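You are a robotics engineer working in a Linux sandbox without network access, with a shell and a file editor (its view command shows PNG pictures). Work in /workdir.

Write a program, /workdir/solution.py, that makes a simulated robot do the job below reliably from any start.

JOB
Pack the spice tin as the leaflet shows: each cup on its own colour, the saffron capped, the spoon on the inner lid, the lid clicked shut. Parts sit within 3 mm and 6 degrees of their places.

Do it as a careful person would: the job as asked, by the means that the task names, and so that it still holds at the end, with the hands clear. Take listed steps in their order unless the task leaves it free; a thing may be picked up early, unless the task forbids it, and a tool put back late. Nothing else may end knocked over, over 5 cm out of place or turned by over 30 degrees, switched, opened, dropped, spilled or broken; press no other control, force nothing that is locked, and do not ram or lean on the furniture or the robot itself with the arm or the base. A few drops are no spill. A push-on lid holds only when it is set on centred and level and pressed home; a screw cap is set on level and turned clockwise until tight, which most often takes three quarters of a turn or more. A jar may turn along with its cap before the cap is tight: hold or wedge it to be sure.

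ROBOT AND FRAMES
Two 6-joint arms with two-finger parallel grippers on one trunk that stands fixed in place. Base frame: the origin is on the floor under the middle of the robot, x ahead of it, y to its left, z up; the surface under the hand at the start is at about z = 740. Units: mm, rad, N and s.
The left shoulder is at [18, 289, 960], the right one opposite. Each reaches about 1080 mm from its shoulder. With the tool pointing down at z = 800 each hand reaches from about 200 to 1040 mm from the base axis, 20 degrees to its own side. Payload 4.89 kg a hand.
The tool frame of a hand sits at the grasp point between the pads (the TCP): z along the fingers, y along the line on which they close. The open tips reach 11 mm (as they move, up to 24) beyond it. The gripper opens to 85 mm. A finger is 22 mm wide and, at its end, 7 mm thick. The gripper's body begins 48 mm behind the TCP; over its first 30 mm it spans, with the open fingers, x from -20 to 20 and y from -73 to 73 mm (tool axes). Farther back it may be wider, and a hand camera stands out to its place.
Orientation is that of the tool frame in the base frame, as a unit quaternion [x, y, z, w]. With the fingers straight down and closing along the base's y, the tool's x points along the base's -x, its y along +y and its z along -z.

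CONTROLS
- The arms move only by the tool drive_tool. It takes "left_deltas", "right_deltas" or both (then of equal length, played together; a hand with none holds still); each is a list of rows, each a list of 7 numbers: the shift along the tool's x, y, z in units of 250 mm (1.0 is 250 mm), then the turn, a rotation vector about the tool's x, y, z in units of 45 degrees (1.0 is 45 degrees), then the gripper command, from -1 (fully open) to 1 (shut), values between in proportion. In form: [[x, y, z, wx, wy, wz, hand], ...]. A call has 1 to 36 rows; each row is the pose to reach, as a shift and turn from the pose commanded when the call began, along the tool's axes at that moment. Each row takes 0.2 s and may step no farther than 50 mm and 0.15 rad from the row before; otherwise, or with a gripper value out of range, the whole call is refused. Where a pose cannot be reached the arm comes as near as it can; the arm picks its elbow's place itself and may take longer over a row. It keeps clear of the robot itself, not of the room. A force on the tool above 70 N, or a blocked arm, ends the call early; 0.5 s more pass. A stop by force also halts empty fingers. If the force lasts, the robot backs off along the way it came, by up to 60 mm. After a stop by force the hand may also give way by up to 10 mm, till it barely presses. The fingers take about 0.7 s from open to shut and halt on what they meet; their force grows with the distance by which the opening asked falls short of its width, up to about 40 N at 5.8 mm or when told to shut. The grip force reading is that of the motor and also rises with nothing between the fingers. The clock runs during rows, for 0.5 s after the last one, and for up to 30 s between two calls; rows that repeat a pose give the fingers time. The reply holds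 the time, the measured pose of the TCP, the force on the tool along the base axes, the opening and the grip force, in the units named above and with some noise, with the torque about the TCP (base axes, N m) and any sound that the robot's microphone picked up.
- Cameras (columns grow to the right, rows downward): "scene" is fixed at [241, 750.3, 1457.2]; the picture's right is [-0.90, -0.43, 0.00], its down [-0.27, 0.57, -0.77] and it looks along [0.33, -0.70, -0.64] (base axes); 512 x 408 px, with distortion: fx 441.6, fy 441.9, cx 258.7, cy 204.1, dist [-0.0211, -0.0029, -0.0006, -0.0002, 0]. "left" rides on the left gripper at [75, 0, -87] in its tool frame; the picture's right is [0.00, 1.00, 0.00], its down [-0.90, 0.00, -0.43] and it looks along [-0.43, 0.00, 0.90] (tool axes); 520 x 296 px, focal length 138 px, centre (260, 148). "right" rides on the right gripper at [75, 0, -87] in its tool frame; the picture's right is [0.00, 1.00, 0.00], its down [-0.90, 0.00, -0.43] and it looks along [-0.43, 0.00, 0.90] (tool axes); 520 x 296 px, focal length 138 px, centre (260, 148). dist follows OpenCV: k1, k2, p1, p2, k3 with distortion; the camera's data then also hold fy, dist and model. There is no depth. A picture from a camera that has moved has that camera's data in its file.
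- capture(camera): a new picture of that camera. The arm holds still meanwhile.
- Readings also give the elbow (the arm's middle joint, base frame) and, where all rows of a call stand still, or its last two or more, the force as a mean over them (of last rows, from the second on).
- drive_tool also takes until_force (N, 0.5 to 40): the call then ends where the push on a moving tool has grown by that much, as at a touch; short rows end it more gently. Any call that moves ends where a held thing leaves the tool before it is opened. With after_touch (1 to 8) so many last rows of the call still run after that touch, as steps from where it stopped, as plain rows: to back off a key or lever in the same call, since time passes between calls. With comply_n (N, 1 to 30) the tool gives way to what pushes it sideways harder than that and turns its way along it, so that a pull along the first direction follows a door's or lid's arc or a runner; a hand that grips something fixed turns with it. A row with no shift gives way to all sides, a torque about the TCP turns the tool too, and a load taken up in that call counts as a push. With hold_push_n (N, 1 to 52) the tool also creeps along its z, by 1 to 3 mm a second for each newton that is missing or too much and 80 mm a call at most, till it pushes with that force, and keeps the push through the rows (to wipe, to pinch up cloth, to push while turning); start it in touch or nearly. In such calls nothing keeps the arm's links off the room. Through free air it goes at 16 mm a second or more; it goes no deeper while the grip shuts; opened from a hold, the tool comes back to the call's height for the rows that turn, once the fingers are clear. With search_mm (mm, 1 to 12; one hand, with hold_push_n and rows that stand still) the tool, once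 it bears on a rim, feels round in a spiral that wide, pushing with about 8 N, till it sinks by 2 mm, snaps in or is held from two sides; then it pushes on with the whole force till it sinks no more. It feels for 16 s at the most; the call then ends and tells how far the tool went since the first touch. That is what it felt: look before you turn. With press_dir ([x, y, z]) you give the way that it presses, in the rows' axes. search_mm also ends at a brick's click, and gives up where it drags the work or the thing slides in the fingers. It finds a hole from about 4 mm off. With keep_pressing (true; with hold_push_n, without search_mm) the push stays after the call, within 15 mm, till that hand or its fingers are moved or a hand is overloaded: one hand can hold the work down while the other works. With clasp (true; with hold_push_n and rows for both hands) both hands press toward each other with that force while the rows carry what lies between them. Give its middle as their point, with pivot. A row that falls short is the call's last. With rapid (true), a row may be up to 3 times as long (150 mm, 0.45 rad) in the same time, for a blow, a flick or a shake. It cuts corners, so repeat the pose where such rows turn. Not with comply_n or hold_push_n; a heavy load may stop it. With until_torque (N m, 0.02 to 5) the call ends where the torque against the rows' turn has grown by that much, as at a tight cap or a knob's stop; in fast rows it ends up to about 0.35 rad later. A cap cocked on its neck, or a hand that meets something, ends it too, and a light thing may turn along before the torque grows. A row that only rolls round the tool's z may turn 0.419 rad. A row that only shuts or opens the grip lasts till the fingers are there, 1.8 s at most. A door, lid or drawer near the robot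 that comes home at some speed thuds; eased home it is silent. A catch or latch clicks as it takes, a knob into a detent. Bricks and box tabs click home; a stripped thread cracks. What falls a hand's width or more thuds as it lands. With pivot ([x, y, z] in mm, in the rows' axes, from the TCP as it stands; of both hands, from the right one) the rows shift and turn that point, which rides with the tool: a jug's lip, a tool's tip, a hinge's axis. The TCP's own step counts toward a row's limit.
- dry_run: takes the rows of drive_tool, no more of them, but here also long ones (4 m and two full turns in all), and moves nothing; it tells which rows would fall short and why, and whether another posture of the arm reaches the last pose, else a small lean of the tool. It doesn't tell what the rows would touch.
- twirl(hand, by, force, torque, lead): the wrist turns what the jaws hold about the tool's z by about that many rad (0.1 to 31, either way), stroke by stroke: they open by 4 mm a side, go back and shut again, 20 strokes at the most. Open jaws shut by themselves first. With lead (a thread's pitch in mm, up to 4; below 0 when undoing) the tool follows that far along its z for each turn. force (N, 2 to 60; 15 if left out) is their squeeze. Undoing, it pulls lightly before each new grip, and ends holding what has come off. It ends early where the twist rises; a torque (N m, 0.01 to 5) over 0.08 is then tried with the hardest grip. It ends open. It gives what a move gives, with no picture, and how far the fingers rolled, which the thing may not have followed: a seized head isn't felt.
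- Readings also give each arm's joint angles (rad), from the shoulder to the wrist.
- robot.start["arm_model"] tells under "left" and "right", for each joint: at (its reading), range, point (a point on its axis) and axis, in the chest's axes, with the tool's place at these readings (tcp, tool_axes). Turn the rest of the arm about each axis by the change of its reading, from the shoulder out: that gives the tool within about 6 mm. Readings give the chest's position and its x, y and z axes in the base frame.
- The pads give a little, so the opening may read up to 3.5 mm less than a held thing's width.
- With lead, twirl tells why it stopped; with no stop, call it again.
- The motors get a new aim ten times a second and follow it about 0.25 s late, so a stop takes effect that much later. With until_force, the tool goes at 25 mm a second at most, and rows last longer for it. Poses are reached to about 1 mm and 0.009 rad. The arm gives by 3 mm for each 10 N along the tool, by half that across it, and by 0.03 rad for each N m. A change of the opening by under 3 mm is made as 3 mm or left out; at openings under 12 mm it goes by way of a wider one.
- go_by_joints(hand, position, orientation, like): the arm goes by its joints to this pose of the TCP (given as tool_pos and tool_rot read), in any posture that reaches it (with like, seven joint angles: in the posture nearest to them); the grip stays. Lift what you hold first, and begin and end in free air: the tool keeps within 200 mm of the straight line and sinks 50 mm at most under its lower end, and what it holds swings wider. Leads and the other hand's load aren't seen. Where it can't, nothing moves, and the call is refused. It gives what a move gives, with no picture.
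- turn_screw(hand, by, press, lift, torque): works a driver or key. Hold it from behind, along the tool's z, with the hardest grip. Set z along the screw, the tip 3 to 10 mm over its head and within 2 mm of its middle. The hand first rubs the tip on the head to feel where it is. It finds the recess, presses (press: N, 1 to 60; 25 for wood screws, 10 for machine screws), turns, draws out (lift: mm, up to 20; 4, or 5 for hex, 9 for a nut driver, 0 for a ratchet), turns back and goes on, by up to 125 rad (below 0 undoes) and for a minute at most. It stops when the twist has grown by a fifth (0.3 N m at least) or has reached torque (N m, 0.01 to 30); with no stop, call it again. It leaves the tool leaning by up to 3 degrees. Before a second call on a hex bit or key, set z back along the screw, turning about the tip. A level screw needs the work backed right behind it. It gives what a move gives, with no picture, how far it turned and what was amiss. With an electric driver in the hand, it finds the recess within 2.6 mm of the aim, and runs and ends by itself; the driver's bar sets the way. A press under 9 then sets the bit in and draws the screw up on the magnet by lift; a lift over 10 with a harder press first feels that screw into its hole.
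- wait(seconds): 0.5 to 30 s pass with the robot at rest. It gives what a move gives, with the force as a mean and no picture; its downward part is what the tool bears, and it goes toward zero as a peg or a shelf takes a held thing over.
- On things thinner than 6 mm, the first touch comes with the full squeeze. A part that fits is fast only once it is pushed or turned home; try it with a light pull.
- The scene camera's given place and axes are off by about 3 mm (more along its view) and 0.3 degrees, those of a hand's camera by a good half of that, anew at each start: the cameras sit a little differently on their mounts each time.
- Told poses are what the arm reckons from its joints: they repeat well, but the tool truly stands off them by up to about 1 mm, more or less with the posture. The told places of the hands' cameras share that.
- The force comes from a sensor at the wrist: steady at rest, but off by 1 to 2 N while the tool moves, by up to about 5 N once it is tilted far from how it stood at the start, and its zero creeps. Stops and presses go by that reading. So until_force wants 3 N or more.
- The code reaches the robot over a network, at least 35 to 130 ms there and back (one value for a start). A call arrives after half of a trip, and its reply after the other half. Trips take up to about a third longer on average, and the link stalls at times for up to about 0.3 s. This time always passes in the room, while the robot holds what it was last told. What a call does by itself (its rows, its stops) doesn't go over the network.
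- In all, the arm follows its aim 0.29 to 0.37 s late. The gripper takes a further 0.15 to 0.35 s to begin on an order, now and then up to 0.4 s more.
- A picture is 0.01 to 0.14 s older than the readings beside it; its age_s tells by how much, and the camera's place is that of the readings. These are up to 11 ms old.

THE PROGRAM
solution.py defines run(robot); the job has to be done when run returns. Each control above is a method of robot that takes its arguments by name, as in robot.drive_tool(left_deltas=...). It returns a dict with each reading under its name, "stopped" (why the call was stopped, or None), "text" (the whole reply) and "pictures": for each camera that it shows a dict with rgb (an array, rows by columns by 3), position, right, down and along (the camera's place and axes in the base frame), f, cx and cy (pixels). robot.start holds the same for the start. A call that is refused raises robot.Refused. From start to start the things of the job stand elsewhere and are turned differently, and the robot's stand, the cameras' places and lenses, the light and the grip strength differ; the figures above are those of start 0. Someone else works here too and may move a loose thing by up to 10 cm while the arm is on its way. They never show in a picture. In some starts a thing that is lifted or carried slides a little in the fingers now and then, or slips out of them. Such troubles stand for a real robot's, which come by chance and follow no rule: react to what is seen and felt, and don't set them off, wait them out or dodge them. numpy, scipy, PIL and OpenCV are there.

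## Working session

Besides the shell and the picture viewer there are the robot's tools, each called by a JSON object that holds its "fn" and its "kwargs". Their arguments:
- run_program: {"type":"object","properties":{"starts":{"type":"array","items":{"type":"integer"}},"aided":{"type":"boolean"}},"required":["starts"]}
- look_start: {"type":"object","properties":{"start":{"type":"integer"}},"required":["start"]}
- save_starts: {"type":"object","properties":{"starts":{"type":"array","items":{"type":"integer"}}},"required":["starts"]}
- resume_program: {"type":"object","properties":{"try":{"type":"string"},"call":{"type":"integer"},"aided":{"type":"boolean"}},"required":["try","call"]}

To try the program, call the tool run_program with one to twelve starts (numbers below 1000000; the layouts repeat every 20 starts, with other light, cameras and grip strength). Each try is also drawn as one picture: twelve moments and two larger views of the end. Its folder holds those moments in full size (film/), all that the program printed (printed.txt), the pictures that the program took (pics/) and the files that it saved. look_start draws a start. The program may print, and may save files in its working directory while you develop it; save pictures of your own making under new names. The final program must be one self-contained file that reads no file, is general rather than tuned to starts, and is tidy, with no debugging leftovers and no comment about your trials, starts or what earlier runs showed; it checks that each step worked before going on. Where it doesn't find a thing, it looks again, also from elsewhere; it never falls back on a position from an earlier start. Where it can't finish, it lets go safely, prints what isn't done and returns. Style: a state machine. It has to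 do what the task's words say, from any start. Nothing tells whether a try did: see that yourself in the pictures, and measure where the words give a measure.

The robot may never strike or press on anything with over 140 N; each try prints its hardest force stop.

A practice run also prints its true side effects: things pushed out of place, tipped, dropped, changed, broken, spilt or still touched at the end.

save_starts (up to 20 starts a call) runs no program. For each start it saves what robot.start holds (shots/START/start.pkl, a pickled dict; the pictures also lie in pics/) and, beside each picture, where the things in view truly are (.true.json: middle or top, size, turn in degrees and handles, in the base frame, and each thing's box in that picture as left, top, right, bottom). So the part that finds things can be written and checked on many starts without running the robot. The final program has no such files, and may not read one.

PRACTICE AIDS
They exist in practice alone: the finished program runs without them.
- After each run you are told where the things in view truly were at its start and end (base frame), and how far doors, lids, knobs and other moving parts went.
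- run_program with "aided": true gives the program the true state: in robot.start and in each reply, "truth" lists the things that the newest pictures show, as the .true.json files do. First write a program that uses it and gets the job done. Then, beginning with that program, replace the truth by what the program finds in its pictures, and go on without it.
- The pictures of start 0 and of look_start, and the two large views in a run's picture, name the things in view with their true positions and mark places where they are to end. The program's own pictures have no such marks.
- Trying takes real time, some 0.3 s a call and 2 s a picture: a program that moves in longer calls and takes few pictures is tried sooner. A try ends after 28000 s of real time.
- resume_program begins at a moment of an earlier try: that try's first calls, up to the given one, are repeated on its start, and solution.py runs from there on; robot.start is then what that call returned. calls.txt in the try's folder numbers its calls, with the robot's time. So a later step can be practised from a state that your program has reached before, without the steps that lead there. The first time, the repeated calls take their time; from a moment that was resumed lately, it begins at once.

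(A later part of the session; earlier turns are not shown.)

```bash
cd /workdir && cat src/p2_things.py
```

```text
# ------------------------------------------------------------------ the parts

BOARD = 750.0       # top of the board that the parts lie on
TABLE = 740.0
SURE_ENOUGH = 0.25  # the least rating at which a part counts as seen


@dataclass(frozen=True, eq=False)
class Shape:
    """A round part, described from the middle of its top edge."""
    edge: np.ndarray        # the curves that pictures show of it
    steel: np.ndarray       # which of their points part steel from wood
    radius: float
    height: float           # of the top edge over the part's foot
    lean: float             # its tilt in degrees when it stands over the board's edge
    lean_drop: float        # how much lower its top edge is then
    patch: np.ndarray       # where its colour is read
    crown: float = 0.0      # how far a knob or ring stands over the top edge


def make_shape(circles, radius, height, lean, lean_drop, patch, crown=0.0):
    edge = np.concatenate([circle(r, z, n) for r, z, n, _ in circles])
    steel = np.concatenate([np.full(n, is_steel) for _, _, n, is_steel in circles])
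    patch = np.concatenate([circle(r, z, 12) for r, z in patch])
    return Shape(edge, steel, radius, height, lean, lean_drop, patch, crown)


CUP = make_shape([(22.6, 0, 48, False)], 24.0, 40.0, 19, 5, [(12, 0), (6, 0)])
CAP = make_shape([(27.2, 0, 48, True)], 27.0, 12.5, 19, 2, [(16, 0), (8, 0)])
SPOON = make_shape([(13.4, 0, 32, False)], 16.0, 19.5, 33, 11, [(14.5, 0)])
INNER_LID = make_shape([(95.9, 0, 96, True), (19.3, 12, 32, False)], 96.0, 3.7, 5, 0, [(19, 10)], 13.0)
LID = make_shape([(103.2, 0, 96, True), (15.1, 22.5, 32, False)], 103.5, 32.0, 5, 0, [(7, 24)], 26.0)
# What stands out of the inner lid once it lies in the tin.
RING = make_shape([(19.3, 11.5, 32, False), (19.3, -0.5, 32, False)], 20.5, 3.7, 5, 0, [(19, 10)], 13.0)

# Each part's shape and colour: log(R/G), log(G/B) and log(brightness / the picture's brightness).
PARTS = {
    "saffron": (CUP, (0.88, 0.21, -0.83)),
    "cinnamon": (CUP, (0.47, 0.30, -0.58)),
    "cardamom": (CUP, (-0.04, 0.53, -0.57)),
    "pepper": (CUP, (0.13, 0.10, -0.88)),
    "ginger": (CUP, (0.16, 0.33, -0.10)),
    "turmeric": (CUP, (0.27, 0.92, -0.24)),
    "sugar": (CUP, (0.08, 0.12, -0.02)),
    "cap": (CAP, (0.08, 0.09, 0.07)),
    "spoon": (SPOON, (0.35, 0.36, -0.35)),
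    "inner lid": (INNER_LID, (0.24, 0.54, -0.32)),
    "lid": (LID, (0.12, 0.11, -0.82)),
}
HANDLE_END, HANDLE_WIDTH = 56.0, 10.0
HANDLE = np.concatenate([line((20, y, -0.5), (HANDLE_END - 3, y, -0.5), 12)
                         for y in (-HANDLE_WIDTH / 2, HANDLE_WIDTH / 2)])


@dataclass
class Pose:
    at: np.ndarray          # the middle of the top edge
    axis: np.ndarray
    yaw: float = 0.0        # matters for the spoon (its handle) and the tin (from label to back)
    score: float = 0.0

    @property
    def axes(self):
        return turn(lean_of(self.axis)) @ about_z(self.yaw)

    @property
    def tilt(self):
        return float(np.degrees(np.linalg.norm(lean_of(self.axis))))


def middle_of(shape, pose):
    return pose.at - pose.axis * shape.height / 2


def hull_of(shape, pose):
    """Points round the top edge and the foot of a part, and on what stands out of it."""
    rims = [circle(shape.radius, z, 24) for z in (0, -shape.height)]
    return placed(np.concatenate(rims + [all_edges(shape, False)[0]]), pose.at, pose.axes)[:, 0]


def colour_code(view, points):
    colours = view.colours(points)
    if len(colours) < 0.6 * len(points):
        return None
    r, g, b = np.log(np.median(colours, 0) + 8)
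    return np.array([r - g, g - b, (r + g + b) / 3 - view.brightness])


def colour_misfit(code, name):
    """Squared distance, in usual spreads, of a colour from that of this part."""
    wanted = np.array(PARTS[name][1])
    spread = np.array([0.06, 0.06, 0.2]) + np.array([0.06, 0.12, 0.0]) * np.abs(wanted)
    return float((((code - wanted) / spread) ** 2).sum())


def steepness(view, points):
    """A view's worth for these places: 1 straight below it, 0 where it looks too flatly."""
    ray = points - view.at
    cosine = -ray[..., 2] / np.linalg.norm(ray, axis=-1)
    return np.clip((cosine - 0.57) / 0.35, 0, 1)


def joint_support(views, curves, places):
    """The views' mean support for the same curves set at each of these places."""
    total, weight = np.zeros(len(places)), np.full(len(places), 0.1)
    shift = np.stack([places, 0 * places], 1)[:, None].astype(np.float32)
    for view in views:
        worth = steepness(view, places) * (view.sample(view.frame, view.pixels(places)[:, None])[:, 0] > 0)
        near = worth > 0
        if near.any():
            support, seen = view.support(curves.astype(np.float32) + shift[near])
            worth = worth[near] * np.clip(2.5 * seen - 1, 0, 1)
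            total[near] += worth * support
            weight[near] += worth
    return total / weight


def part_colour(views, shape, pose):
    points = placed(shape.patch, pose.at, pose.axes)[:, 0]
    codes = [(colour_code(view, points), steepness(view, pose.at)) for view in views]
    codes = [(code, worth) for code, worth in codes if code is not None and worth > 0]
    if not codes:
        return None
    return np.average([code for code, _ in codes], 0, [worth ** 2 for _, worth in codes])


def search_shape(views, shape, middle, reach, count, taken):
    """The likeliest poses of a shape, upright or leaning, within reach (x, y) of middle."""
    step = 3.0
    xs, ys = (c + np.arange(-r, r + 0.1, step) for c, r in zip(middle, reach))
    grid = np.stack([*np.meshgrid(xs, ys, indexing="ij"), np.zeros((len(xs), len(ys)))], -1).reshape(-1, 3)
    top = BOARD + shape.height
    rough = joint_support(views, shape.edge[::3], grid + UP * (top - shape.lean_drop / 2))
    rough = maximum_filter(rough.reshape(len(xs), len(ys)), 3).ravel()
    for at, radius in taken:
        rough[apart(grid.T, at) < radius + shape.radius - 12] = -1
    chosen = np.argsort(-rough)[:max(600, len(grid) // 16)]
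    stances = [(top, UP, 1.0), (top - BOARD + TABLE, UP, 0.9)]
    stances += [(top - shape.lean_drop, turn(toward(a) * np.radians(shape.lean)) @ UP, 0.95)
                for a in range(0, 360, 45)]
    scores = np.array([
        odds * joint_support(views, placed(shape.edge[::2], 0, turn(lean_of(axis))), grid[chosen] + UP * z)
        for z, axis, odds in stances])
    found = []
    scores[:, rough[chosen] < 0] = 0
    for i in np.argsort(-scores.max(0)):
        if len(found) == count or scores[:, i].max() < 0.2:
            break
        if all(apart(grid[chosen[i]], other.at) > 0.6 * shape.radius for other in found):
            z, axis, _ = stances[scores[:, i].argmax()]
            found.append(Pose(grid[chosen[i]] + UP * z, axis, score=scores[:, i].max()))
    return found


def aim_handle(views, pose):
    """Sets a spoon pose's yaw to where its handle points; gives the evidence for a handle there."""
    yaws = np.arange(0, 360, 3.0)
    level = turn(lean_of(pose.axis))
    curves = np.array([placed(HANDLE, pose.at, level @ about_z(a)) for a in yaws])
    total = weight = 0.0
    for view in views:
        worth = steepness(view, pose.at)
        support, seen = view.support(curves)
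        core = view.sample(view.smooth, view.pixels((curves[:, :12, 0] + curves[:, 12:, 0]) / 2))
        redness = np.log((core[..., 0] + 8) / (core[..., 1] + 8))
        total = total + worth * seen * (support + np.clip(4 * (redness - 0.2), -0.5, 0.5).mean(1))
        weight = weight + worth * seen
    evidence = total / (weight + 0.1)
    pose.yaw = float(yaws[np.argmax(evidence)])
    return float(np.max(evidence))


def all_edges(shape, on_wood):
    """A shape's curves with the spoon's handle, and which of their points part steel from wood."""
    handle = HANDLE[:len(HANDLE) * (shape is SPOON)]
    return np.concatenate([shape.edge, handle]), np.append(shape.steel & on_wood, np.zeros(len(handle), bool))


def fit_part(views, shape, pose, on_wood=True):
    """Fits a pose closely; its score is the support in the view that agrees least."""
    views = [view for view in views if steepness(view, pose.at) > 0.1
             and view.support(placed(shape.edge, pose.at, pose.axes))[1] > 0.5]
    if not views:
        return Pose(pose.at, pose.axis, pose.yaw, 0.0)
    edge, steel = all_edges(shape, on_wood)

    # The size is fitted too, since either side of a thin rim may be the one that shows.
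    def curves_of(x, _):
        return placed(edge * (x[6], x[6], 1), x[:3], turn([x[3], x[4], 0]) @ about_z(x[5]))

    tilt = np.radians(shape.lean) * 0.6
    x = fit_edges(views, curves_of, steel, [*pose.at, *lean_of(pose.axis)[:2], pose.yaw, 1.0],
                  [4, 4, 4, tilt, tilt, 8, 0.04 if shape is CUP else 1e-4])
    score = min(float(view.support(curves_of(x, view))[0]) for view in views)
    return Pose(x[:3], turn([x[3], x[4], 0]) @ UP, x[5], score)


def still_there(view, shape, pose, on_wood):
    """Whether a new picture shows the part at the same place."""
    edge, steel = all_edges(shape, on_wood)

    def curves_of(x, _):
        return placed(edge, pose.at + view.axes[:, :2] @ x, pose.axes)

    x = fit_edges([view], curves_of, steel, [0, 0], [3, 3])
    return np.hypot(*x) < 3.5 and view.support(curves_of(x, view))[0] > 0.25


def rate_part(views, shape, pose):
    """How sure it is that this shape lies there; about 0.5 to 0.9 if so."""
    value = joint_support(views, placed(shape.edge, 0, pose.axes), pose.at[None])[0]
    if shape is SPOON:
        value = 0.6 * value + 0.4 * min(aim_handle(views, Pose(pose.at, pose.axis)), 1.0)
    return value


def off_stance(shape, pose):
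    """By how many mm or degrees a pose is not that of a part standing on the board or the table."""
    too_low = TABLE + shape.height - 3 - 0.2 * shape.lean_drop - pose.at[2]
    too_high = pose.at[2] - BOARD - shape.height - 3
    return max(too_low, too_high, pose.tilt - shape.lean - 10, 0)


def find_parts(views, names, middle, reach, taken):
    """Finds the named parts near middle. taken lists (place, radius) of what is known to be there."""
    found, taken = {}, list(taken)
    for shapes in ((LID,), (INNER_LID,), (CUP, CAP, SPOON)):
        wanted = [name for name in names if PARTS[name][0] in shapes]
        offers = []
        for shape in {PARTS[name][0] for name in wanted}:
            kin = [name for name in wanted if PARTS[name][0] is shape]
            for pose in search_shape(views, shape, middle, reach, 10 + 2 * len(kin), taken):
                if shape is SPOON:
                    aim_handle(views, pose)
                pose = fit_part(views, shape, pose)
                code = part_colour(views, shape, pose)
                if code is not None:
                    value = rate_part(views, shape, pose) - 0.03 * off_stance(shape, pose)
                    offers += [(value - 0.02 * colour_misfit(code, name), name, pose) for name in kin]
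        # Offers at one spot compete; each name gets the spot that suits all names best.
        spots, best = [], {}
        for value, name, pose in sorted(offers, key=lambda offer: -offer[0]):
            if value > SURE_ENOUGH:
                spot = next((i for i, at in enumerate(spots) if apart(at, pose.at) < 32), len(spots))
                spots += [pose.at] * (spot == len(spots))
                best.setdefault((wanted.index(name), spot), Pose(pose.at, pose.axis, pose.yaw, value))
        gain = np.zeros((len(wanted), len(spots)))
        for pair, pose in best.items():
            gain[pair] = pose.score
        for pair in zip(*linear_sum_assignment(-gain)):
            if pair in best:
                name = wanted[pair[0]]
                found[name] = best[pair]
                taken.append((best[pair].at, PARTS[name][0].radius))
    return found


# ------------------------------------------------------------------ the tin

TIN_RADIUS, TIN_TOP, TIN_FLOOR, TIN_LEDGE = 100.0, BOARD + 58, BOARD + 4, BOARD + 50
SEAT_TOP, SEAT_PITCH = BOARD + 19, 63.5
# The outer seats: their headings from the tin's back, and all seats' colours, coded as in PARTS.
SEAT_HEADINGS = {"cardamom": 0, "cinnamon": 60, "sugar": 120, "turmeric": 180, "ginger": 240, "pepper": 300}
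SEAT_COLOURS = {
    "saffron": (0.85, 0.22, -0.85), "cardamom": (-0.03, 0.50, -0.45), "cinnamon": (0.44, 0.33, -0.90),
    "sugar": (0.09, 0.12, -0.10), "turmeric": (0.32, 0.80, -0.50), "ginger": (0.19, 0.35, -0.40),
    "pepper": (0.18, 0.18, -1.35),
}
SEATS = {"saffron": np.zeros(3), **{name: SEAT_PITCH * toward(a) for name, a in SEAT_HEADINGS.items()}}
SEAT_PATCH = np.array([(x, y, TIN_FLOOR + 1 - TIN_TOP) for x in (-16, -12, 12, 16) for y in (-8, -3, 3, 8)])
TIN_RIM = circle(99.7, 0, 160)


def tin_edges(seats, filled=()):
    """The tin's rim and these seats (or the cups in them), from the rim's middle, and what is steel."""
    edge = np.concatenate([TIN_RIM] + [
        placed(CUP.edge, at_height(SEATS[name], TIN_FLOOR + CUP.height - TIN_TOP), np.eye(3)) if name in filled
        else circle(26.3, SEAT_TOP - TIN_TOP, 32, SEATS[name]) for name in seats])
    return edge, np.arange(len(edge)) < len(TIN_RIM)


def search_rims(views, middle, reach, count):
    """The likeliest places of the tin's rim within reach of middle."""
    span = np.arange(-reach, reach + 0.1, 3.0)
    grid = np.stack(np.meshgrid(middle[0] + span, middle[1] + span, [TIN_TOP]), -1).reshape(-1, 3)
    support = joint_support(views, TIN_RIM[::4], grid)
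    found = []
    for i in np.argsort(-support)[:2000]:
        if len(found) < count and all(apart(grid[i], at) > 15 for at in found):
            found.append(grid[i])
    return found


def seat_misfit(view, tin):
    """How far the colours in the seats are from those of the empty tin; under 3 where they are its own."""
    misfits = []
    for name, seat in SEATS.items():
        code = colour_code(view, tin.at + (seat + SEAT_PATCH) @ tin.axes.T)
        if code is not None:
            spread = np.array([0.06, 0.06, 0.3]) + np.abs(SEAT_COLOURS[name]) * (0.15, 0.2, 0.1)
            misfits.append(min((((code - SEAT_COLOURS[name]) / spread) ** 2).sum(), 25))
    return np.mean(misfits) if len(misfits) >= 5 else 25.0


def find_empty_tin(view, middle):
    """The empty tin, known by its rim and its coloured seats, or None."""
    edge, _ = tin_edges(SEATS)
    offers = []
    for at in search_rims([view], middle, 330, 8):
        for yaw in range(-180, 180, 4):
            tin = Pose(at, UP, yaw)
            misfit = seat_misfit(view, tin)
            if misfit < 5:
                tin.score = view.support(placed(edge, at, tin.axes))[0] - 0.03 * misfit
                offers.append(tin)
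    return max(offers, key=lambda tin: tin.score, default=None)


def calibrate(views, tin):
    """Fits the empty tin and the camera's mount together, from views turned about the tin."""
    edge, steel = tin_edges(SEATS)

    def curves_of(x, view):
        view.remount(x[3:])
        return placed(edge, at_height(x, TIN_TOP), about_z(x[2]))

    x = fit_edges(views, curves_of, steel, [*tin.at[:2], tin.yaw] + [0] * 6,
                  [4, 4, 4] + [2] * 3 + [0.004] * 3, widths=(4, 4, 3, 3, 2, 2, 1.5, 1.5, 1.2, 1.2, 1.2))
    score = min(float(view.support(curves_of(x, view))[0]) for view in views)
    return Pose(at_height(x, TIN_TOP), UP, x[2], score), x[3:]


def fit_tin(views, tin, filled=None):
    """Fits the tin's rim from a pose near its own; also its yaw, if told which seats are filled."""
    edge, steel = tin_edges([]) if filled is None else tin_edges(SEATS, filled)

    def curves_of(x, _):
        return placed(edge, at_height(x, TIN_TOP), about_z(x[2]))

    yaws = [tin.yaw] if filled is None else tin.yaw + np.arange(-28, 29, 2.0)
    yaw = max(yaws, key=lambda a: sum(view.support(curves_of([*tin.at[:2], a], view))[0] for view in views))
    x = fit_edges(views, curves_of, steel, [*tin.at[:2], yaw], [2, 2, 1e-3 if filled is None else 2])
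    score = min(float(view.support(curves_of(x, view)[steel])[0]) for view in views)
    return Pose(at_height(x, TIN_TOP), UP, x[2], score)


# ------------------------------------------------------------------ the board

BOARD_HALF = np.array([185.0, 410.0])


def find_board(views, tin):
    """The board under the tin, by its four edges."""
    corners = [(*(BOARD_HALF * sign), 0) for sign in ((1, 1), (-1, 1), (-1, -1), (1, -1))]
    edge = np.concatenate([line(corners[i - 1], corners[i], 30) for i in range(4)])
    span = np.arange(-120, 121, 4.0)
    shifts = np.stack(np.meshgrid(span, span, [0.0]), -1).reshape(-1, 3)
    middles = at_height(tin.at, BOARD) + shifts
    curves = placed(edge, 0, tin.axes) + np.stack([middles, 0 * middles], 1)[:, None]
    support = sum(np.prod(view.support(curves), 0) for view in views)
    return Pose(middles[np.argmax(support)], UP, tin.yaw)


def board_margin(board, at):
    """How far inside the board's edges a place lies."""
    return (BOARD_HALF - np.abs((at - board.at) @ board.axes)[..., :2]).min(-1)
```

```bash
cd /workdir && cat src/p2z_fallen.py src/p3_hand.py
```

```text
# ------------------------------------------------------------------ parts that have fallen

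# The edges of the empty tin, from the middle of its rim.
TIN_EDGES = np.concatenate(
    [circle(r, z - TIN_TOP, 700) for r, z in ((100, TIN_TOP), (97, TIN_TOP), (96, TIN_LEDGE), (97, TIN_FLOOR))]
    + [circle(r, z - TIN_TOP, 200, seat) for seat in SEATS.values()
       for r, z in ((26.3, SEAT_TOP), (25, TIN_FLOOR + 1), (27.5, TIN_FLOOR))])


def leaning_axes(tilts):
    """Axes evenly spread over cones with these tilts."""
    return [turn(toward(a) * np.radians(tilt)) @ UP for tilt in tilts
            for a in np.linspace(0, 360, max(1, round(2 * np.pi * tilt / tilts[1])), endpoint=False)]


def find_fallen_lid(views, name, middle):
    """Finds a lid that may lie at any height and lean on things near middle, or None."""
    shape = PARTS[name][0]
    span = np.arange(-120, 121, 3.0)
    heights = np.arange(TABLE - 8, TIN_TOP + 40, 4.0) + shape.height
    grid = np.stack(np.meshgrid(middle[0] + span, middle[1] + span, heights, indexing="ij"), -1)
    places = grid.reshape(-1, 3)
    # The knob or ring changes least with the tilt, so it is looked for first.
    knob = shape.edge[~shape.steel]
    lift = knob[0, 0, 2]
    knob = placed(knob[::2], -lift * UP, np.eye(3))
    rough = np.max([joint_support(views, placed(knob, 0, turn(lean_of(axis))), places + lift * UP)
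                    for axis in leaning_axes((0, 24))], 0)
    peaks = np.flatnonzero(rough == maximum_filter(rough.reshape(grid.shape[:3]), 5).ravel())
    axes = leaning_axes(np.arange(0, 46, 4))
    offers = []
    for at in places[peaks[np.argsort(-rough[peaks])[:40]]]:
        poses = [Pose(at + lift * (UP - axis), axis) for axis in axes]
        curves = np.array([placed(shape.edge, pose.at, pose.axes) for pose in poses])
        pose = poses[np.argmax(sum(np.prod(view.support(curves), 0) for view in views))]
        pose = fit_part(views, shape, pose, on_wood=False)
        code = part_colour(views, shape, pose)
        if code is not None:
            # Only views from several sides tell a height, so the best one is left out.
            curves = placed(shape.edge, pose.at, pose.axes)
            support = [np.prod(view.support(curves)) * (steepness(view, pose.at) > 0) for view in views]
            pose.score = np.mean(np.sort(support)[:-1]) - 0.015 * colour_misfit(code, name)
            offers.append(pose)
    return max((pose for pose in offers if pose.score > 0.3), key=lambda pose: pose.score, default=None)


def drum_outline(view, shape, middles, axes, count):
    """What a view shows of a part's two rims and its sides; a tangent is as long as its piece of the outline."""
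    radius, half = shape.radius, shape.height / 2
    ray = view.at.astype(middles.dtype) - middles
    along = (ray * axes).sum(1, keepdims=True)
    side = ray - along * axes
    distance = np.linalg.norm(side, axis=1, keepdims=True) + 1e-6
    w = np.where(along < 0, -axes, axes)[:, None]
    u = (side / distance)[:, None]
    v = np.cross(w, u)
    # The far rim shows only along the side that faces the camera; the near one all round, if its end is seen.
    facing = np.arccos(np.minimum(radius / distance, 1))[..., None]
    near = np.where(np.abs(along[..., None]) > half, np.pi, facing)

    def spread(n):
        return ((np.arange(n, dtype=middles.dtype) + 0.5) * 2 / n - 1)[:, None]

    pieces = []
    for angle, n, z in ((near, 4 * count, half), (facing, 2 * count, -half)):
        c, s = np.cos(angle * spread(n)), np.sin(angle * spread(n))
        pieces.append((z * w + radius * (c * u + s * v), 2 * radius * angle / n * (c * v - s * u)))
    for angle in (facing, -facing):
        pieces.append((radius * (np.cos(angle) * u + np.sin(angle) * v) + half * spread(count) * w,
                       np.repeat(2 * half / count * w * (facing > 0), count, 1)))
    return np.concatenate([np.stack([middles[:, None] + points, tangents], 2) for points, tangents in pieces], 1)


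def drum_support(views, shape, middles, axes, count):
    """The views' mean support for a part with these middles and axes."""
    middles, axes = middles.astype(np.float32), axes.astype(np.float32)
    total = weight = 0.0
    for view in views:
        support, seen = view.support(drum_outline(view, shape, middles, axes, count), by_length=True)
        worth = seen * np.minimum(3 * steepness(view, middles), 1)
        total, weight = total + worth * support, weight + worth
    return total / np.maximum(weight, 0.75 * len(views))


def could_rest(shape, middles, axes, tin, others):
    """Whether a part with these middles and axes would neither hover nor lie inside something."""
    half, upright = shape.height / 2, np.minimum(np.abs(axes[:, 2]), 1)
    core, span = min(shape.radius, half) - 4, np.hypot(shape.radius, half)
    foot = middles[:, 2] - half * upright - shape.radius * np.sqrt(1 - upright ** 2)
    out = apart(middles.T, tin.at)
    free = foot > np.where(out < TIN_RADIUS, TIN_FLOOR, TABLE) - 3
    free &= (np.abs(out - TIN_RADIUS + 2) > core + 2) | (middles[:, 2] > TIN_TOP)
    ground = np.where(out < TIN_RADIUS + span, TIN_TOP, BOARD)
    for other, pose in others:
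        offset = middles - middle_of(other, pose)
        along = offset @ pose.axis
        across = np.linalg.norm(offset - np.outer(along, pose.axis), axis=1)
        clearance = np.hypot(np.maximum(np.abs(along) - other.height / 2, 0), np.maximum(across - other.radius, 0))
        # Only the cap takes another part in.
        free &= (clearance > core) | (shape is CAP and other is CUP) & (along > 0)
        ground = np.maximum(ground, (clearance < span) * hull_of(other, pose)[:, 2].max())
    return free & (foot < ground + 4)


def settled(shape, middle, axis, tin):
    """A part that very nearly stands or lies flat on the board does so exactly."""
    for flat, height in ((UP, shape.height / 2), (unit(axis * (1, 1, 0)), shape.radius)):
        if abs(axis @ flat) > 0.975 and abs(middle[2] - BOARD - height) < 4 and apart(middle, tin.at) > TIN_RADIUS:
            return at_height(middle, BOARD + height), flat
    return middle, axis


def known_edges(view, tin, others):
    curves = [placed(TIN_EDGES, tin.at, tin.axes)]
    for shape, pose in others:
        curves.append(drum_outline(view, shape, middle_of(shape, pose)[None], pose.axis[None], 2 * int(shape.radius))[0])
        if shape is CUP:
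            curves.append(placed(circle(shape.radius - 1, -8, 200), pose.at, pose.axes))
    return np.concatenate(curves)


def hollowness(views, shape, at, axis):
    """Over 0 if the end of a part that faces along axis shows an inner wall, under 0 if it is plain."""
    evidence = 0.0
    for view, depth in product(views, (9, 12, 15)):
        inside = placed(circle(shape.radius - 2, -depth, 64), at, turn(lean_of(axis)))
        ray = view.at - inside[:, 0]
        through = inside[:, 0] + ray * (depth / np.maximum(ray @ axis, 1e-3))[:, None]
        shown = np.linalg.norm(through - at, axis=1) < shape.radius - 4
        if shown.any():
            support, seen = view.support(inside[shown])
            evidence += shown.mean() * seen * (support - 0.17)
    return evidence


def find_fallen(views, name, middle, tin, others):
    """The likeliest pose, any way up, of a small part near middle. others are the known (shape, pose) round it."""
    shape = PARTS[name][0]
    new = [view.without(known_edges(view, tin, others)) for view in views]

    def rate(some_views, middles, axes, count):
        values, possible = np.full(len(middles), -1.0), could_rest(shape, middles, axes, tin, others)
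        if possible.any():
            values[possible] = drum_support(some_views, shape, middles[possible], axes[possible], count)
        return values

    span, heights = np.arange(-120, 121, 6.0), np.arange(TABLE, TIN_TOP + 8, 6.0) + shape.height / 2 + 4
    middles = np.stack(np.meshgrid(middle[0] + span, middle[1] + span, heights), -1).reshape(-1, 3)
    axes = np.array(leaning_axes((0, 23, 46, 68)) + [toward(a) for a in range(0, 180, 22)])
    coarse = [view.blurred(2.0) for view in new]
    values = np.array([rate(coarse, middles, np.tile(axis, (len(middles), 1)), 2) for axis in axes])
    axes, values = axes[values.argmax(0)], values.max(0)
    # Ever fewer of the best poses are varied by ever less, on ever sharper pictures.
    random = np.random.default_rng(0)
    for number, step, blur, count in ((1200, 2.5, 1.5, 3), (600, 2, 1, 3), (300, 1.5, 0.1, 4),
                                      (100, 0.8, 0.1, 6), (50, 0.4, 0.1, 8)):
        best = np.argsort(-values)[:number]
        middles, axes, values = middles[best], axes[best], np.full(number, -1.0)
        sharper = [view.blurred(blur) for view in new]
        for _ in range(50):
            tried = middles + random.normal(0, step, middles.shape), unit(axes + random.normal(0, step / 22, axes.shape))
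            gained = rate(sharper, *tried, count)
            better = gained > values
            middles[better], axes[better], values[better] = tried[0][better], tried[1][better], gained[better]
    values = np.minimum(values + 0.1, rate(views, middles, axes, 8))
    if values.max() < 0.35:
        return None
    middle, axis = settled(shape, middles[values.argmax()], axes[values.argmax()], tin)
    ends = [Pose(middle + way * shape.height / 2, way, score=values.max()) for way in (axis, -axis)]
    ends.sort(key=lambda end: hollowness(views, shape, end.at, end.axis))
    pose = ends[0] if shape is CAP else ends[1]
    if shape is SPOON:
        aim_handle(views, pose)
    return pose
# ------------------------------------------------------------------ the hands

WIDE = 85.0         # the gripper's full opening
REACH = 906.0       # how far from its base axis an arm works with the fingers down
WRIST_RANGE = 165.0
MOST_LEAN = 45.0    # of the tool, close to the board
TOO_FAR_OVER = 80.0  # a part held at this angle to the tool is righted by the other hand


class Trouble(Exception):
    """A step did not work out; the message says how."""


def tool_axes(yaw, lean=(0.0, 0.0, 0.0)):
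    """The tool's axes with the fingers down, turned by yaw and then leant by a rotation vector."""
    return turn(lean) @ about_z(yaw) @ FINGERS_DOWN


def backed_off(at, yaw, lean, z):
    """The place, 45 mm or more back along the tool, where open fingers clear what they do upright at height z."""
    along = tool_axes(yaw, lean)[:, 2]
    return at - along * max(45.0, (z + 45 * np.linalg.norm(lean) - at[2]) / max(-along[2], 0.7))


class Hand:
    """One arm with its gripper and camera; aim, yaw and lean are the pose last commanded."""

    def __init__(self, robot, name):
        self.robot, self.name = robot, name
        self.side = 1 if name == "left" else -1
        self.base = np.array(robot.start["chest position"]) + robot.start["arm_model"][name]["point"][0]
        self.mount = np.zeros(6)
        self.opening, self.yaw = WIDE, 0.0
        self.read(robot.start)
        self.aim_as_measured()

    def read(self, reply):
        self.at = np.array(reply[self.name + "_tool_pos"], float)
        self.axes = Rotation.from_quat(reply[self.name + "_tool_rot"]).as_matrix()
        self.gap = float(reply[self.name + "_finger_gap"])
        self.stopped = reply["stopped"]
        self.clicked = any(row.startswith("heard") and ("snap" in row or "click" in row)
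                           for row in reply["text"].splitlines())

    def aim_as_measured(self):
        self.aim = self.at.copy()
        yaw, self.lean = yaw_and_lean(self.axes @ FINGERS_DOWN)
        self.yaw += wrap(yaw - self.yaw)

    def middle_yaw(self, at):
        """The yaw at which the wrist is in the middle of its range there."""
        offset = np.degrees(np.arcsin(min(133 / apart(at, self.base), 1)))
        return heading_of(at - self.base) + self.side * offset

    def can_turn(self, at, yaw):
        return abs(yaw - self.middle_yaw(at)) < WRIST_RANGE

    def reaches(self, at):
        return 250 < apart(at, self.base) < REACH

    def within_reach(self, at):
        """The nearest place that the hand reaches."""
        out = (at - self.base) * (1, 1, 0)
        length = np.linalg.norm(out)
        return at + out * (np.clip(length, 260, REACH) / length - 1)

    def path(self, at, yaw, lean, step):
        """The poses (place, yaw, lean) on the straight way to one, at most step mm and a row's turn apart."""
        start = np.array([*self.aim, self.yaw, *self.lean])
        end = np.array([*(self.aim if at is None else at), self.yaw if yaw is None else yaw,
                        *(self.lean if lean is None else lean)], float)
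        way = end - start
        angle = np.radians(abs(way[3])) + np.linalg.norm(way[4:])
        count = max(1, int(np.ceil(max(np.linalg.norm(way[:3]) / step, angle / 0.135))))
        return [(x[:3], x[3], x[4:]) for x in np.linspace(start, end, count + 1)[1:]]

    def deltas(self, poses):
        axes = tool_axes(self.yaw, self.lean)
        grip = float(np.clip(1 - 2 * self.opening / WIDE, -1, 1))
        return {self.name + "_deltas": [
            [*((at - self.aim) @ axes / 250).tolist(),
             *(Rotation.from_matrix(axes.T @ tool_axes(yaw, lean)).as_rotvec() * 4 / np.pi).tolist(), grip]
            for at, yaw, lean in poses]}

    def could_go(self, at, yaw, lean):
        poses = self.path(at, yaw, lean, 45.0)[::-3][::-1]
        return self.name + " hand would fall short" not in self.robot.dry_run(**self.deltas(poses))

    def drive(self, poses, **options):
        """Runs one call through these poses; tells whether it ran to its end."""
        self.read(self.robot.drive_tool(**self.deltas(poses), **options))
        self.aim, self.yaw, self.lean = poses[-1]
        if np.abs(self.axes - tool_axes(self.yaw, self.lean)).max() > 0.02:
            self.aim_as_measured()
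        elif self.stopped or np.linalg.norm(self.at - self.aim) > 1.2:
            self.aim = self.at.copy()
        return not self.stopped

    def move(self, at=None, yaw=None, lean=None, step=45.0, **options):
        """Moves straight to a pose, step mm a row; tells whether it got there unstopped."""
        path = self.path(at, yaw, lean, step)
        path += path[-1:] * (not options)
        # A call must turn by less than half a turn.
        turns_far = np.radians(abs(path[-1][1] - self.yaw)) + np.linalg.norm(path[-1][2] - self.lean) > 2.8
        rows = 21 if turns_far else 36
        return all(self.drive(path[i:i + rows], **options) for i in range(0, len(path), rows))

    def go(self, at=None, yaw=None, lean=None, step=45.0, within=5.0):
        """Moves through free air and corrects until the tool is within so many mm of the place."""
        at = self.aim if at is None else at
        target = at
        for _ in range(3):
            if not self.move(target, yaw, lean, step):
                raise Trouble(f"the {self.name} hand was stopped: {self.stopped}")
            if np.linalg.norm(self.at - at) <= within:
                return
            target = self.aim + 0.7 * (at - self.at)
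        if np.linalg.norm(self.at - at) > 5:
            raise Trouble(f"the {self.name} hand does not reach its aim")

    def rise(self, z, step=45.0):
        if self.aim[2] < z - 1:
            self.go(at_height(self.aim, z), step=step)

    def withdraw(self, z):
        """Backs off along the tool to this height, or by 45 mm at least."""
        self.go(backed_off(self.aim, self.yaw, self.lean, z))

    def travel(self, at, yaw, over, step=45.0):
        """Goes to an upright pose by a way on which the TCP stays at the height over or higher."""
        self.rise(over, step)
        self.go(at_height(at, max(at[2], over)), yaw, np.zeros(3), step)
        if at[2] < over - 1:
            self.go(at, step=step)

    def feel(self, at, step, force):
        """Moves until a touch; tells whether there was one."""
        return not self.move(at, step=step, until_force=force)

    def press(self, force, rows=8):
        self.drive([(self.aim, self.yaw, self.lean)] * rows, hold_push_n=force)
        self.aim = self.at.copy()

    def set_opening(self, opening, **options):
        self.opening = opening
        self.drive([(self.aim, self.yaw, self.lean)] * (10 if options else 1), **options)

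    def look(self):
        return View(self.robot.capture(camera=self.name)["pictures"][self.name], self.gap, self.mount)

    def look_around(self, at, over, turns=(-110, 0, 110), stand_off=0.0):
        """Pictures from above a place, with the camera on different sides of it."""
        yaws = [self.middle_yaw(at) + a for a in turns]
        if abs(yaws[-1] - self.yaw) < abs(yaws[0] - self.yaw):
            yaws.reverse()
        views = []
        for yaw in yaws:
            self.travel(self.within_reach(at - stand_off * toward(yaw)), yaw, at[2] if views else over)
            views.append(self.look())
        return views

    def look_from_four_sides(self, at, over, heading):
        """Flatter pictures of a place, two of which look along this heading."""
        turns = wrap(heading - self.middle_yaw(at) - 45, 90) + np.array([-135, -45, 45, 135])
        return self.look_around(at, over, np.clip(turns, -150, 150), stand_off=35.0)


# ------------------------------------------------------------------ grips

class Hold(Enum):
    FROM_TOP = auto()       # the tool along the part's axis
    ACROSS = auto()         # the pads on its sides, the tool at any angle to its axis
    BY_ENDS = auto()        # the pads on its top and its foot


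@dataclass(frozen=True)
class Grip:
    hold: Hold
    width: float            # of the part between the pads
    openings: tuple         # to come down with
    release: float
    heights: tuple          # of the TCP over the part's top edge (FROM_TOP) or middle, the firmest first
    spins: tuple = tuple(range(0, 360, 10))     # of the pads about the part's axis
    along: float = 0.0      # how far out on the handle


BESIDE_HANDLE = (-30, -15, 0, 15, 30, 150, 165, 180, 195, 210)
# The first grip of a shape puts it into its place; later ones serve to stand it on the board.
GRIPS = {
    CUP: [Grip(Hold.FROM_TOP, 48.0, (68.0, 61.0, 55.0, 53.0), 54.0, (1.3, 7.0, 12.0)),
          Grip(Hold.ACROSS, 48.0, (68.0, 61.0, 55.0), 62.0, (9.0, 15.0)),
          Grip(Hold.BY_ENDS, 40.0, (60.0, 53.0, 48.0), 52.0, (14.0, 22.0, 30.0))],
    CAP: [Grip(Hold.FROM_TOP, 53.3, (70.0, 64.0, 59.0), 64.0, (10.0, 13.0)),
          Grip(Hold.ACROSS, 53.3, (70.0, 64.0, 60.0), 66.0, (11.0, 16.2)),
          Grip(Hold.BY_ENDS, 12.5, (30.0, 23.0), 26.0, (20.0, 28.0, 36.0))],
    INNER_LID: [Grip(Hold.FROM_TOP, 40.6, (62.0,), 52.0, (24.0,))],
    SPOON: [Grip(Hold.FROM_TOP, 10.0, (26.0, 20.0), 20.0, (16.5,), (0, 180), along=35.0),
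            Grip(Hold.FROM_TOP, 32.0, (48.0, 42.0), 44.0, (11.0, 15.0), BESIDE_HANDLE),
            Grip(Hold.ACROSS, 32.0, (50.0, 42.0), 44.0, (17.0, 22.0), BESIDE_HANDLE),
            Grip(Hold.BY_ENDS, 19.5, (38.0, 30.0), 32.0, (19.0, 25.0))],
    LID: [Grip(Hold.FROM_TOP, 29.5, (52.0,), 46.0, (30.0,))],
}


def bulk(shape, pose):
    """Upright tubes (x, y, inner radius, outer radius, top) that enclose a part."""
    middle, rims = middle_of(shape, pose), hull_of(shape, pose)[:48]
    tubes = [(middle, apart(rims.T, middle).max(), rims[:, 2].max())]
    if shape.crown:
        tubes.append((pose.at, GRIPS[shape][0].width / 2, pose.at[2] + shape.crown))
    if shape is SPOON:
        tubes += [(at, 9.0, at[2] + 3) for at in pose.at + np.outer((26, 38, 50), pose.axes[:, 0])]
    return [(at[0], at[1], -np.inf, radius, top) for at, radius, top in tubes]


def tin_bulk(tin):
    x, y = tin.at[:2]
    return [(x, y, TIN_RADIUS - 5, TIN_RADIUS, TIN_TOP), (x, y, -np.inf, TIN_RADIUS, SEAT_TOP - 3)]


def top_of(tubes):
    return max(tube[4] for tube in tubes)


def gripper_points(gap):
    """Points on the outside of the gripper, in the tool frame."""
    inner, tip = gap / 2, tip_reach(gap)
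    half = [(x, inner + y, tip - up) for x in (-11, 0, 11)
            for y, up in ((0, 0), (7, 0), (8, 20), (9, 34), (17, 38))]
    half += [(x, y, z) for x in (-20, 0, 20) for y, z in ((inner * 0.6 + 48, -45), (40, -48), (73, -60))]
    half += [(x, 25, -68) for x in (55, 95)]
    return np.array(half + [(x, -y, z) for x, y, z in half], float)


@dataclass
class Obstacles:
    board: Pose
    tubes: list

    def room_for(self, shape, pose):
        """The least level distance between a part and the tubes."""
        a, b = np.array(bulk(shape, pose))[:, None], np.array(self.tubes)
        return float((np.hypot(a[..., 0] - b[:, 0], a[..., 1] - b[:, 1]) - a[..., 3] - b[:, 3]).min())

    def room_for_gripper(self, at, axes, gaps):
        """The least room that the gripper has on its way along its axis to this pose."""
        points = np.concatenate([gripper_points(gap) - (0, 0, back) for gap in gaps for back in (0, 15, 30, 45)])
        points = at + points @ axes.T
        x, y, inner, outer, top = np.array(self.tubes).T[:, :, None]
        r = np.hypot(points[:, 0] - x, points[:, 1] - y)
        room = np.maximum(np.maximum(r - outer, inner - r), points[:, 2] - top).min()
        # The heights of the board and the table are known better than those of the parts.
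        over_board = np.maximum(4 * (points[:, 2] - BOARD), -board_margin(self.board, points)).min()
        return float(min(room, over_board, 4 * (points[:, 2].min() - TABLE)))


@dataclass
class Approach:
    grip: Grip
    at: np.ndarray
    yaw: float
    lean: np.ndarray
    opening: float


def grip_poses(shape, pose, grip):
    """The places, heights and axes of the tool with which this grip takes a part."""
    if grip.hold is Hold.FROM_TOP:
        for height, spin in product(grip.heights, grip.spins):
            yield pose.at + pose.axes @ (grip.along, 0, height), height, pose.axes @ tool_axes(spin)
        return
    closings = [pose.axes @ toward(spin + 90) for spin in grip.spins]
    for y in closings if grip.hold is Hold.ACROSS else (pose.axis, -pose.axis):
        for height, pitch in product(grip.heights, (0, -15, 15, -30, 30)):
            z = turn(y * np.radians(pitch)) @ unit(y * y[2] - UP)
            yield middle_of(shape, pose) - height * z, height, np.stack([np.cross(y, z), y, z], 1)


def awkwardness(grip, axes, pose):
    """What speaks against taking a part with these tool axes, in mm of room."""
    yaw, lean = yaw_and_lean(axes @ FINGERS_DOWN)
    if grip.hold is Hold.FROM_TOP:
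        # A tilt along the pads stays in the grip, so it is better met by the tool's pitch.
        return 0.004 * abs(yaw) + 0.05 * abs(np.degrees(lean @ toward(yaw + 90)))
    to_camera, _, to_tips = pose.axis @ axes
    swing = np.degrees(np.arccos(np.clip(-to_tips, -1, 1)))
    # The camera must keep clear of the other hand, or else of the board.
    camera_in_way = max(to_camera if swing > TOO_FAR_OVER else -to_camera, 0)
    return (0.004 * abs(yaw) + 0.08 * np.degrees(np.linalg.norm(lean))
            + 3 * camera_in_way + 3 * (MOST_LEAN < swing < TOO_FAR_OVER + 3))


def plan_grip(hand, shape, pose, obstacles):
    """The best way to take a part, or Trouble if there is none."""
    options = []
    for rank, grip in enumerate(GRIPS[shape]):
        for at, height, axes in grip_poses(shape, pose, grip):
            if -axes[2, 2] < np.cos(np.radians(MOST_LEAN)):
                continue
            yaw, lean = yaw_and_lean(axes @ FINGERS_DOWN)
            cost = 4 * rank + 0.5 * (height - grip.heights[0]) + awkwardness(grip, axes, pose)
            for opening in grip.openings if hand.can_turn(at, yaw) else ():
                room = obstacles.room_for_gripper(at, axes, (opening, grip.width))
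                if room > 0.5:
                    value = min(room, (opening - grip.width) / 2, 8) + 0.1 * min(room, 15) - cost
                    options.append((value, Approach(grip, at, yaw, lean, opening)))
    way = first_feasible(hand, [way for _, way in sorted(options, key=lambda option: -option[0])])
    if way is None:
        raise Trouble("the fingers have no room beside it")
    return way


def first_feasible(hand, ways):
    """The first of these approaches that the arm can make; a lean that it cannot make is not tried again."""
    failed = []
    for way in ways:
        if all(np.linalg.norm(way.lean - lean) > 0.08 for lean in failed):
            if np.linalg.norm(way.lean) < 0.05 or hand.could_go(way.at, way.yaw, way.lean):
                return way
            failed.append(way.lean)
    return None


class Load:
    """A held part: the middle of its top edge and its axes, in the tool frame."""

    def __init__(self, shape, grip, at, axes, view):
        """view shows the part just gripped; later pictures are compared with it."""
        self.shape, self.grip, self.at, self.axes = shape, grip, at, axes
        self.edge, self.steel = all_edges(shape, on_wood=shape in (INNER_LID, LID))
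        self.first_look = self.fit(view, np.zeros(5), [2, 0.7, 2, 0.01, 0.03])[0]

    def moved(self, x):
        """Its place and axes when shifted, rolled about the tool's x and pitched between the pads."""
        pivot = UP * self.at[2]
        swing = turn([x[3], x[4], 0])
        return pivot + swing @ (self.at - pivot) + x[:3], swing @ self.axes

    def curves(self, x, view):
        at, axes = self.moved(x)
        return placed(self.edge, view.tool_at + view.tool_axes @ at, view.tool_axes @ axes)

    def fit(self, view, start, spread):
        x = fit_edges([view], self.curves, self.steel, start, spread)
        return x, float(view.support(self.curves(x, view))[0])

    def follow(self, view):
        """Takes note if the picture shows that the part has slid in the fingers."""
        spread = np.array([0.6, 0.3, 3, 0.005, 0.15 if self.shape is SPOON else 0.03])
        slides = np.array([(dx, 0, dz, 0, np.radians(pitch)) for dx in range(-6, 7, 2)
                           for dz in np.arange(0, 15, 1.5) for pitch in range(-24, 25, 3)])
        support = view.support(np.array([self.curves(self.first_look + x, view) for x in slides]))[0]
        start = slides[np.argmax(support - 0.02 * np.linalg.norm(slides / spread, axis=1))]
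        x, support = self.fit(view, self.first_look + start, spread)
        slide = x - self.first_look
        if support > 0.3 and np.linalg.norm(slide / (1.2, np.inf, 2.0, np.inf, 0.05)) > 1:
            self.at, self.axes = self.moved(slide * (1, 0, 1, 0, 1))

    @property
    def swing(self):
        """The angle in degrees between the tool and the part's axis."""
        return self.pose(np.zeros(3), FINGERS_DOWN).tilt

    def hang(self, axes=FINGERS_DOWN):
        """How far the part reaches below the TCP."""
        return -hull_of(self.shape, self.pose(np.zeros(3), axes))[:, 2].min()

    def pose(self, at, axes):
        """The part's pose with the tool at this place and with these axes."""
        own = axes @ self.axes
        return Pose(at + axes @ self.at, own[:, 2], yaw_and_lean(own)[0])

    def tool_pose(self, at, yaw):
        """The place, yaw and lean of the tool that hold the part upright at a place."""
        lean = -lean_of(tool_axes(yaw) @ self.axes[:, 2])
        return at - tool_axes(yaw, lean) @ self.at, yaw, lean

    def way_down(self, spot, yaw):
        """The approach that sets the part on a spot, as nearly upright as the tool can lean."""
        lean = self.tool_pose(spot, yaw)[2]
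        lean = unit(lean) * min(np.linalg.norm(lean), np.radians(MOST_LEAN))
        axes = tool_axes(yaw, lean)
        middle = middle_of(self.shape, self.pose(np.zeros(3), axes))
        return Approach(self.grip, spot - at_height(middle, -self.hang(axes)), yaw, lean, self.grip.release)

    def hide_in(self, view):
        view.hide(hull_of(self.shape, self.pose(view.tool_at, view.tool_axes)))
```

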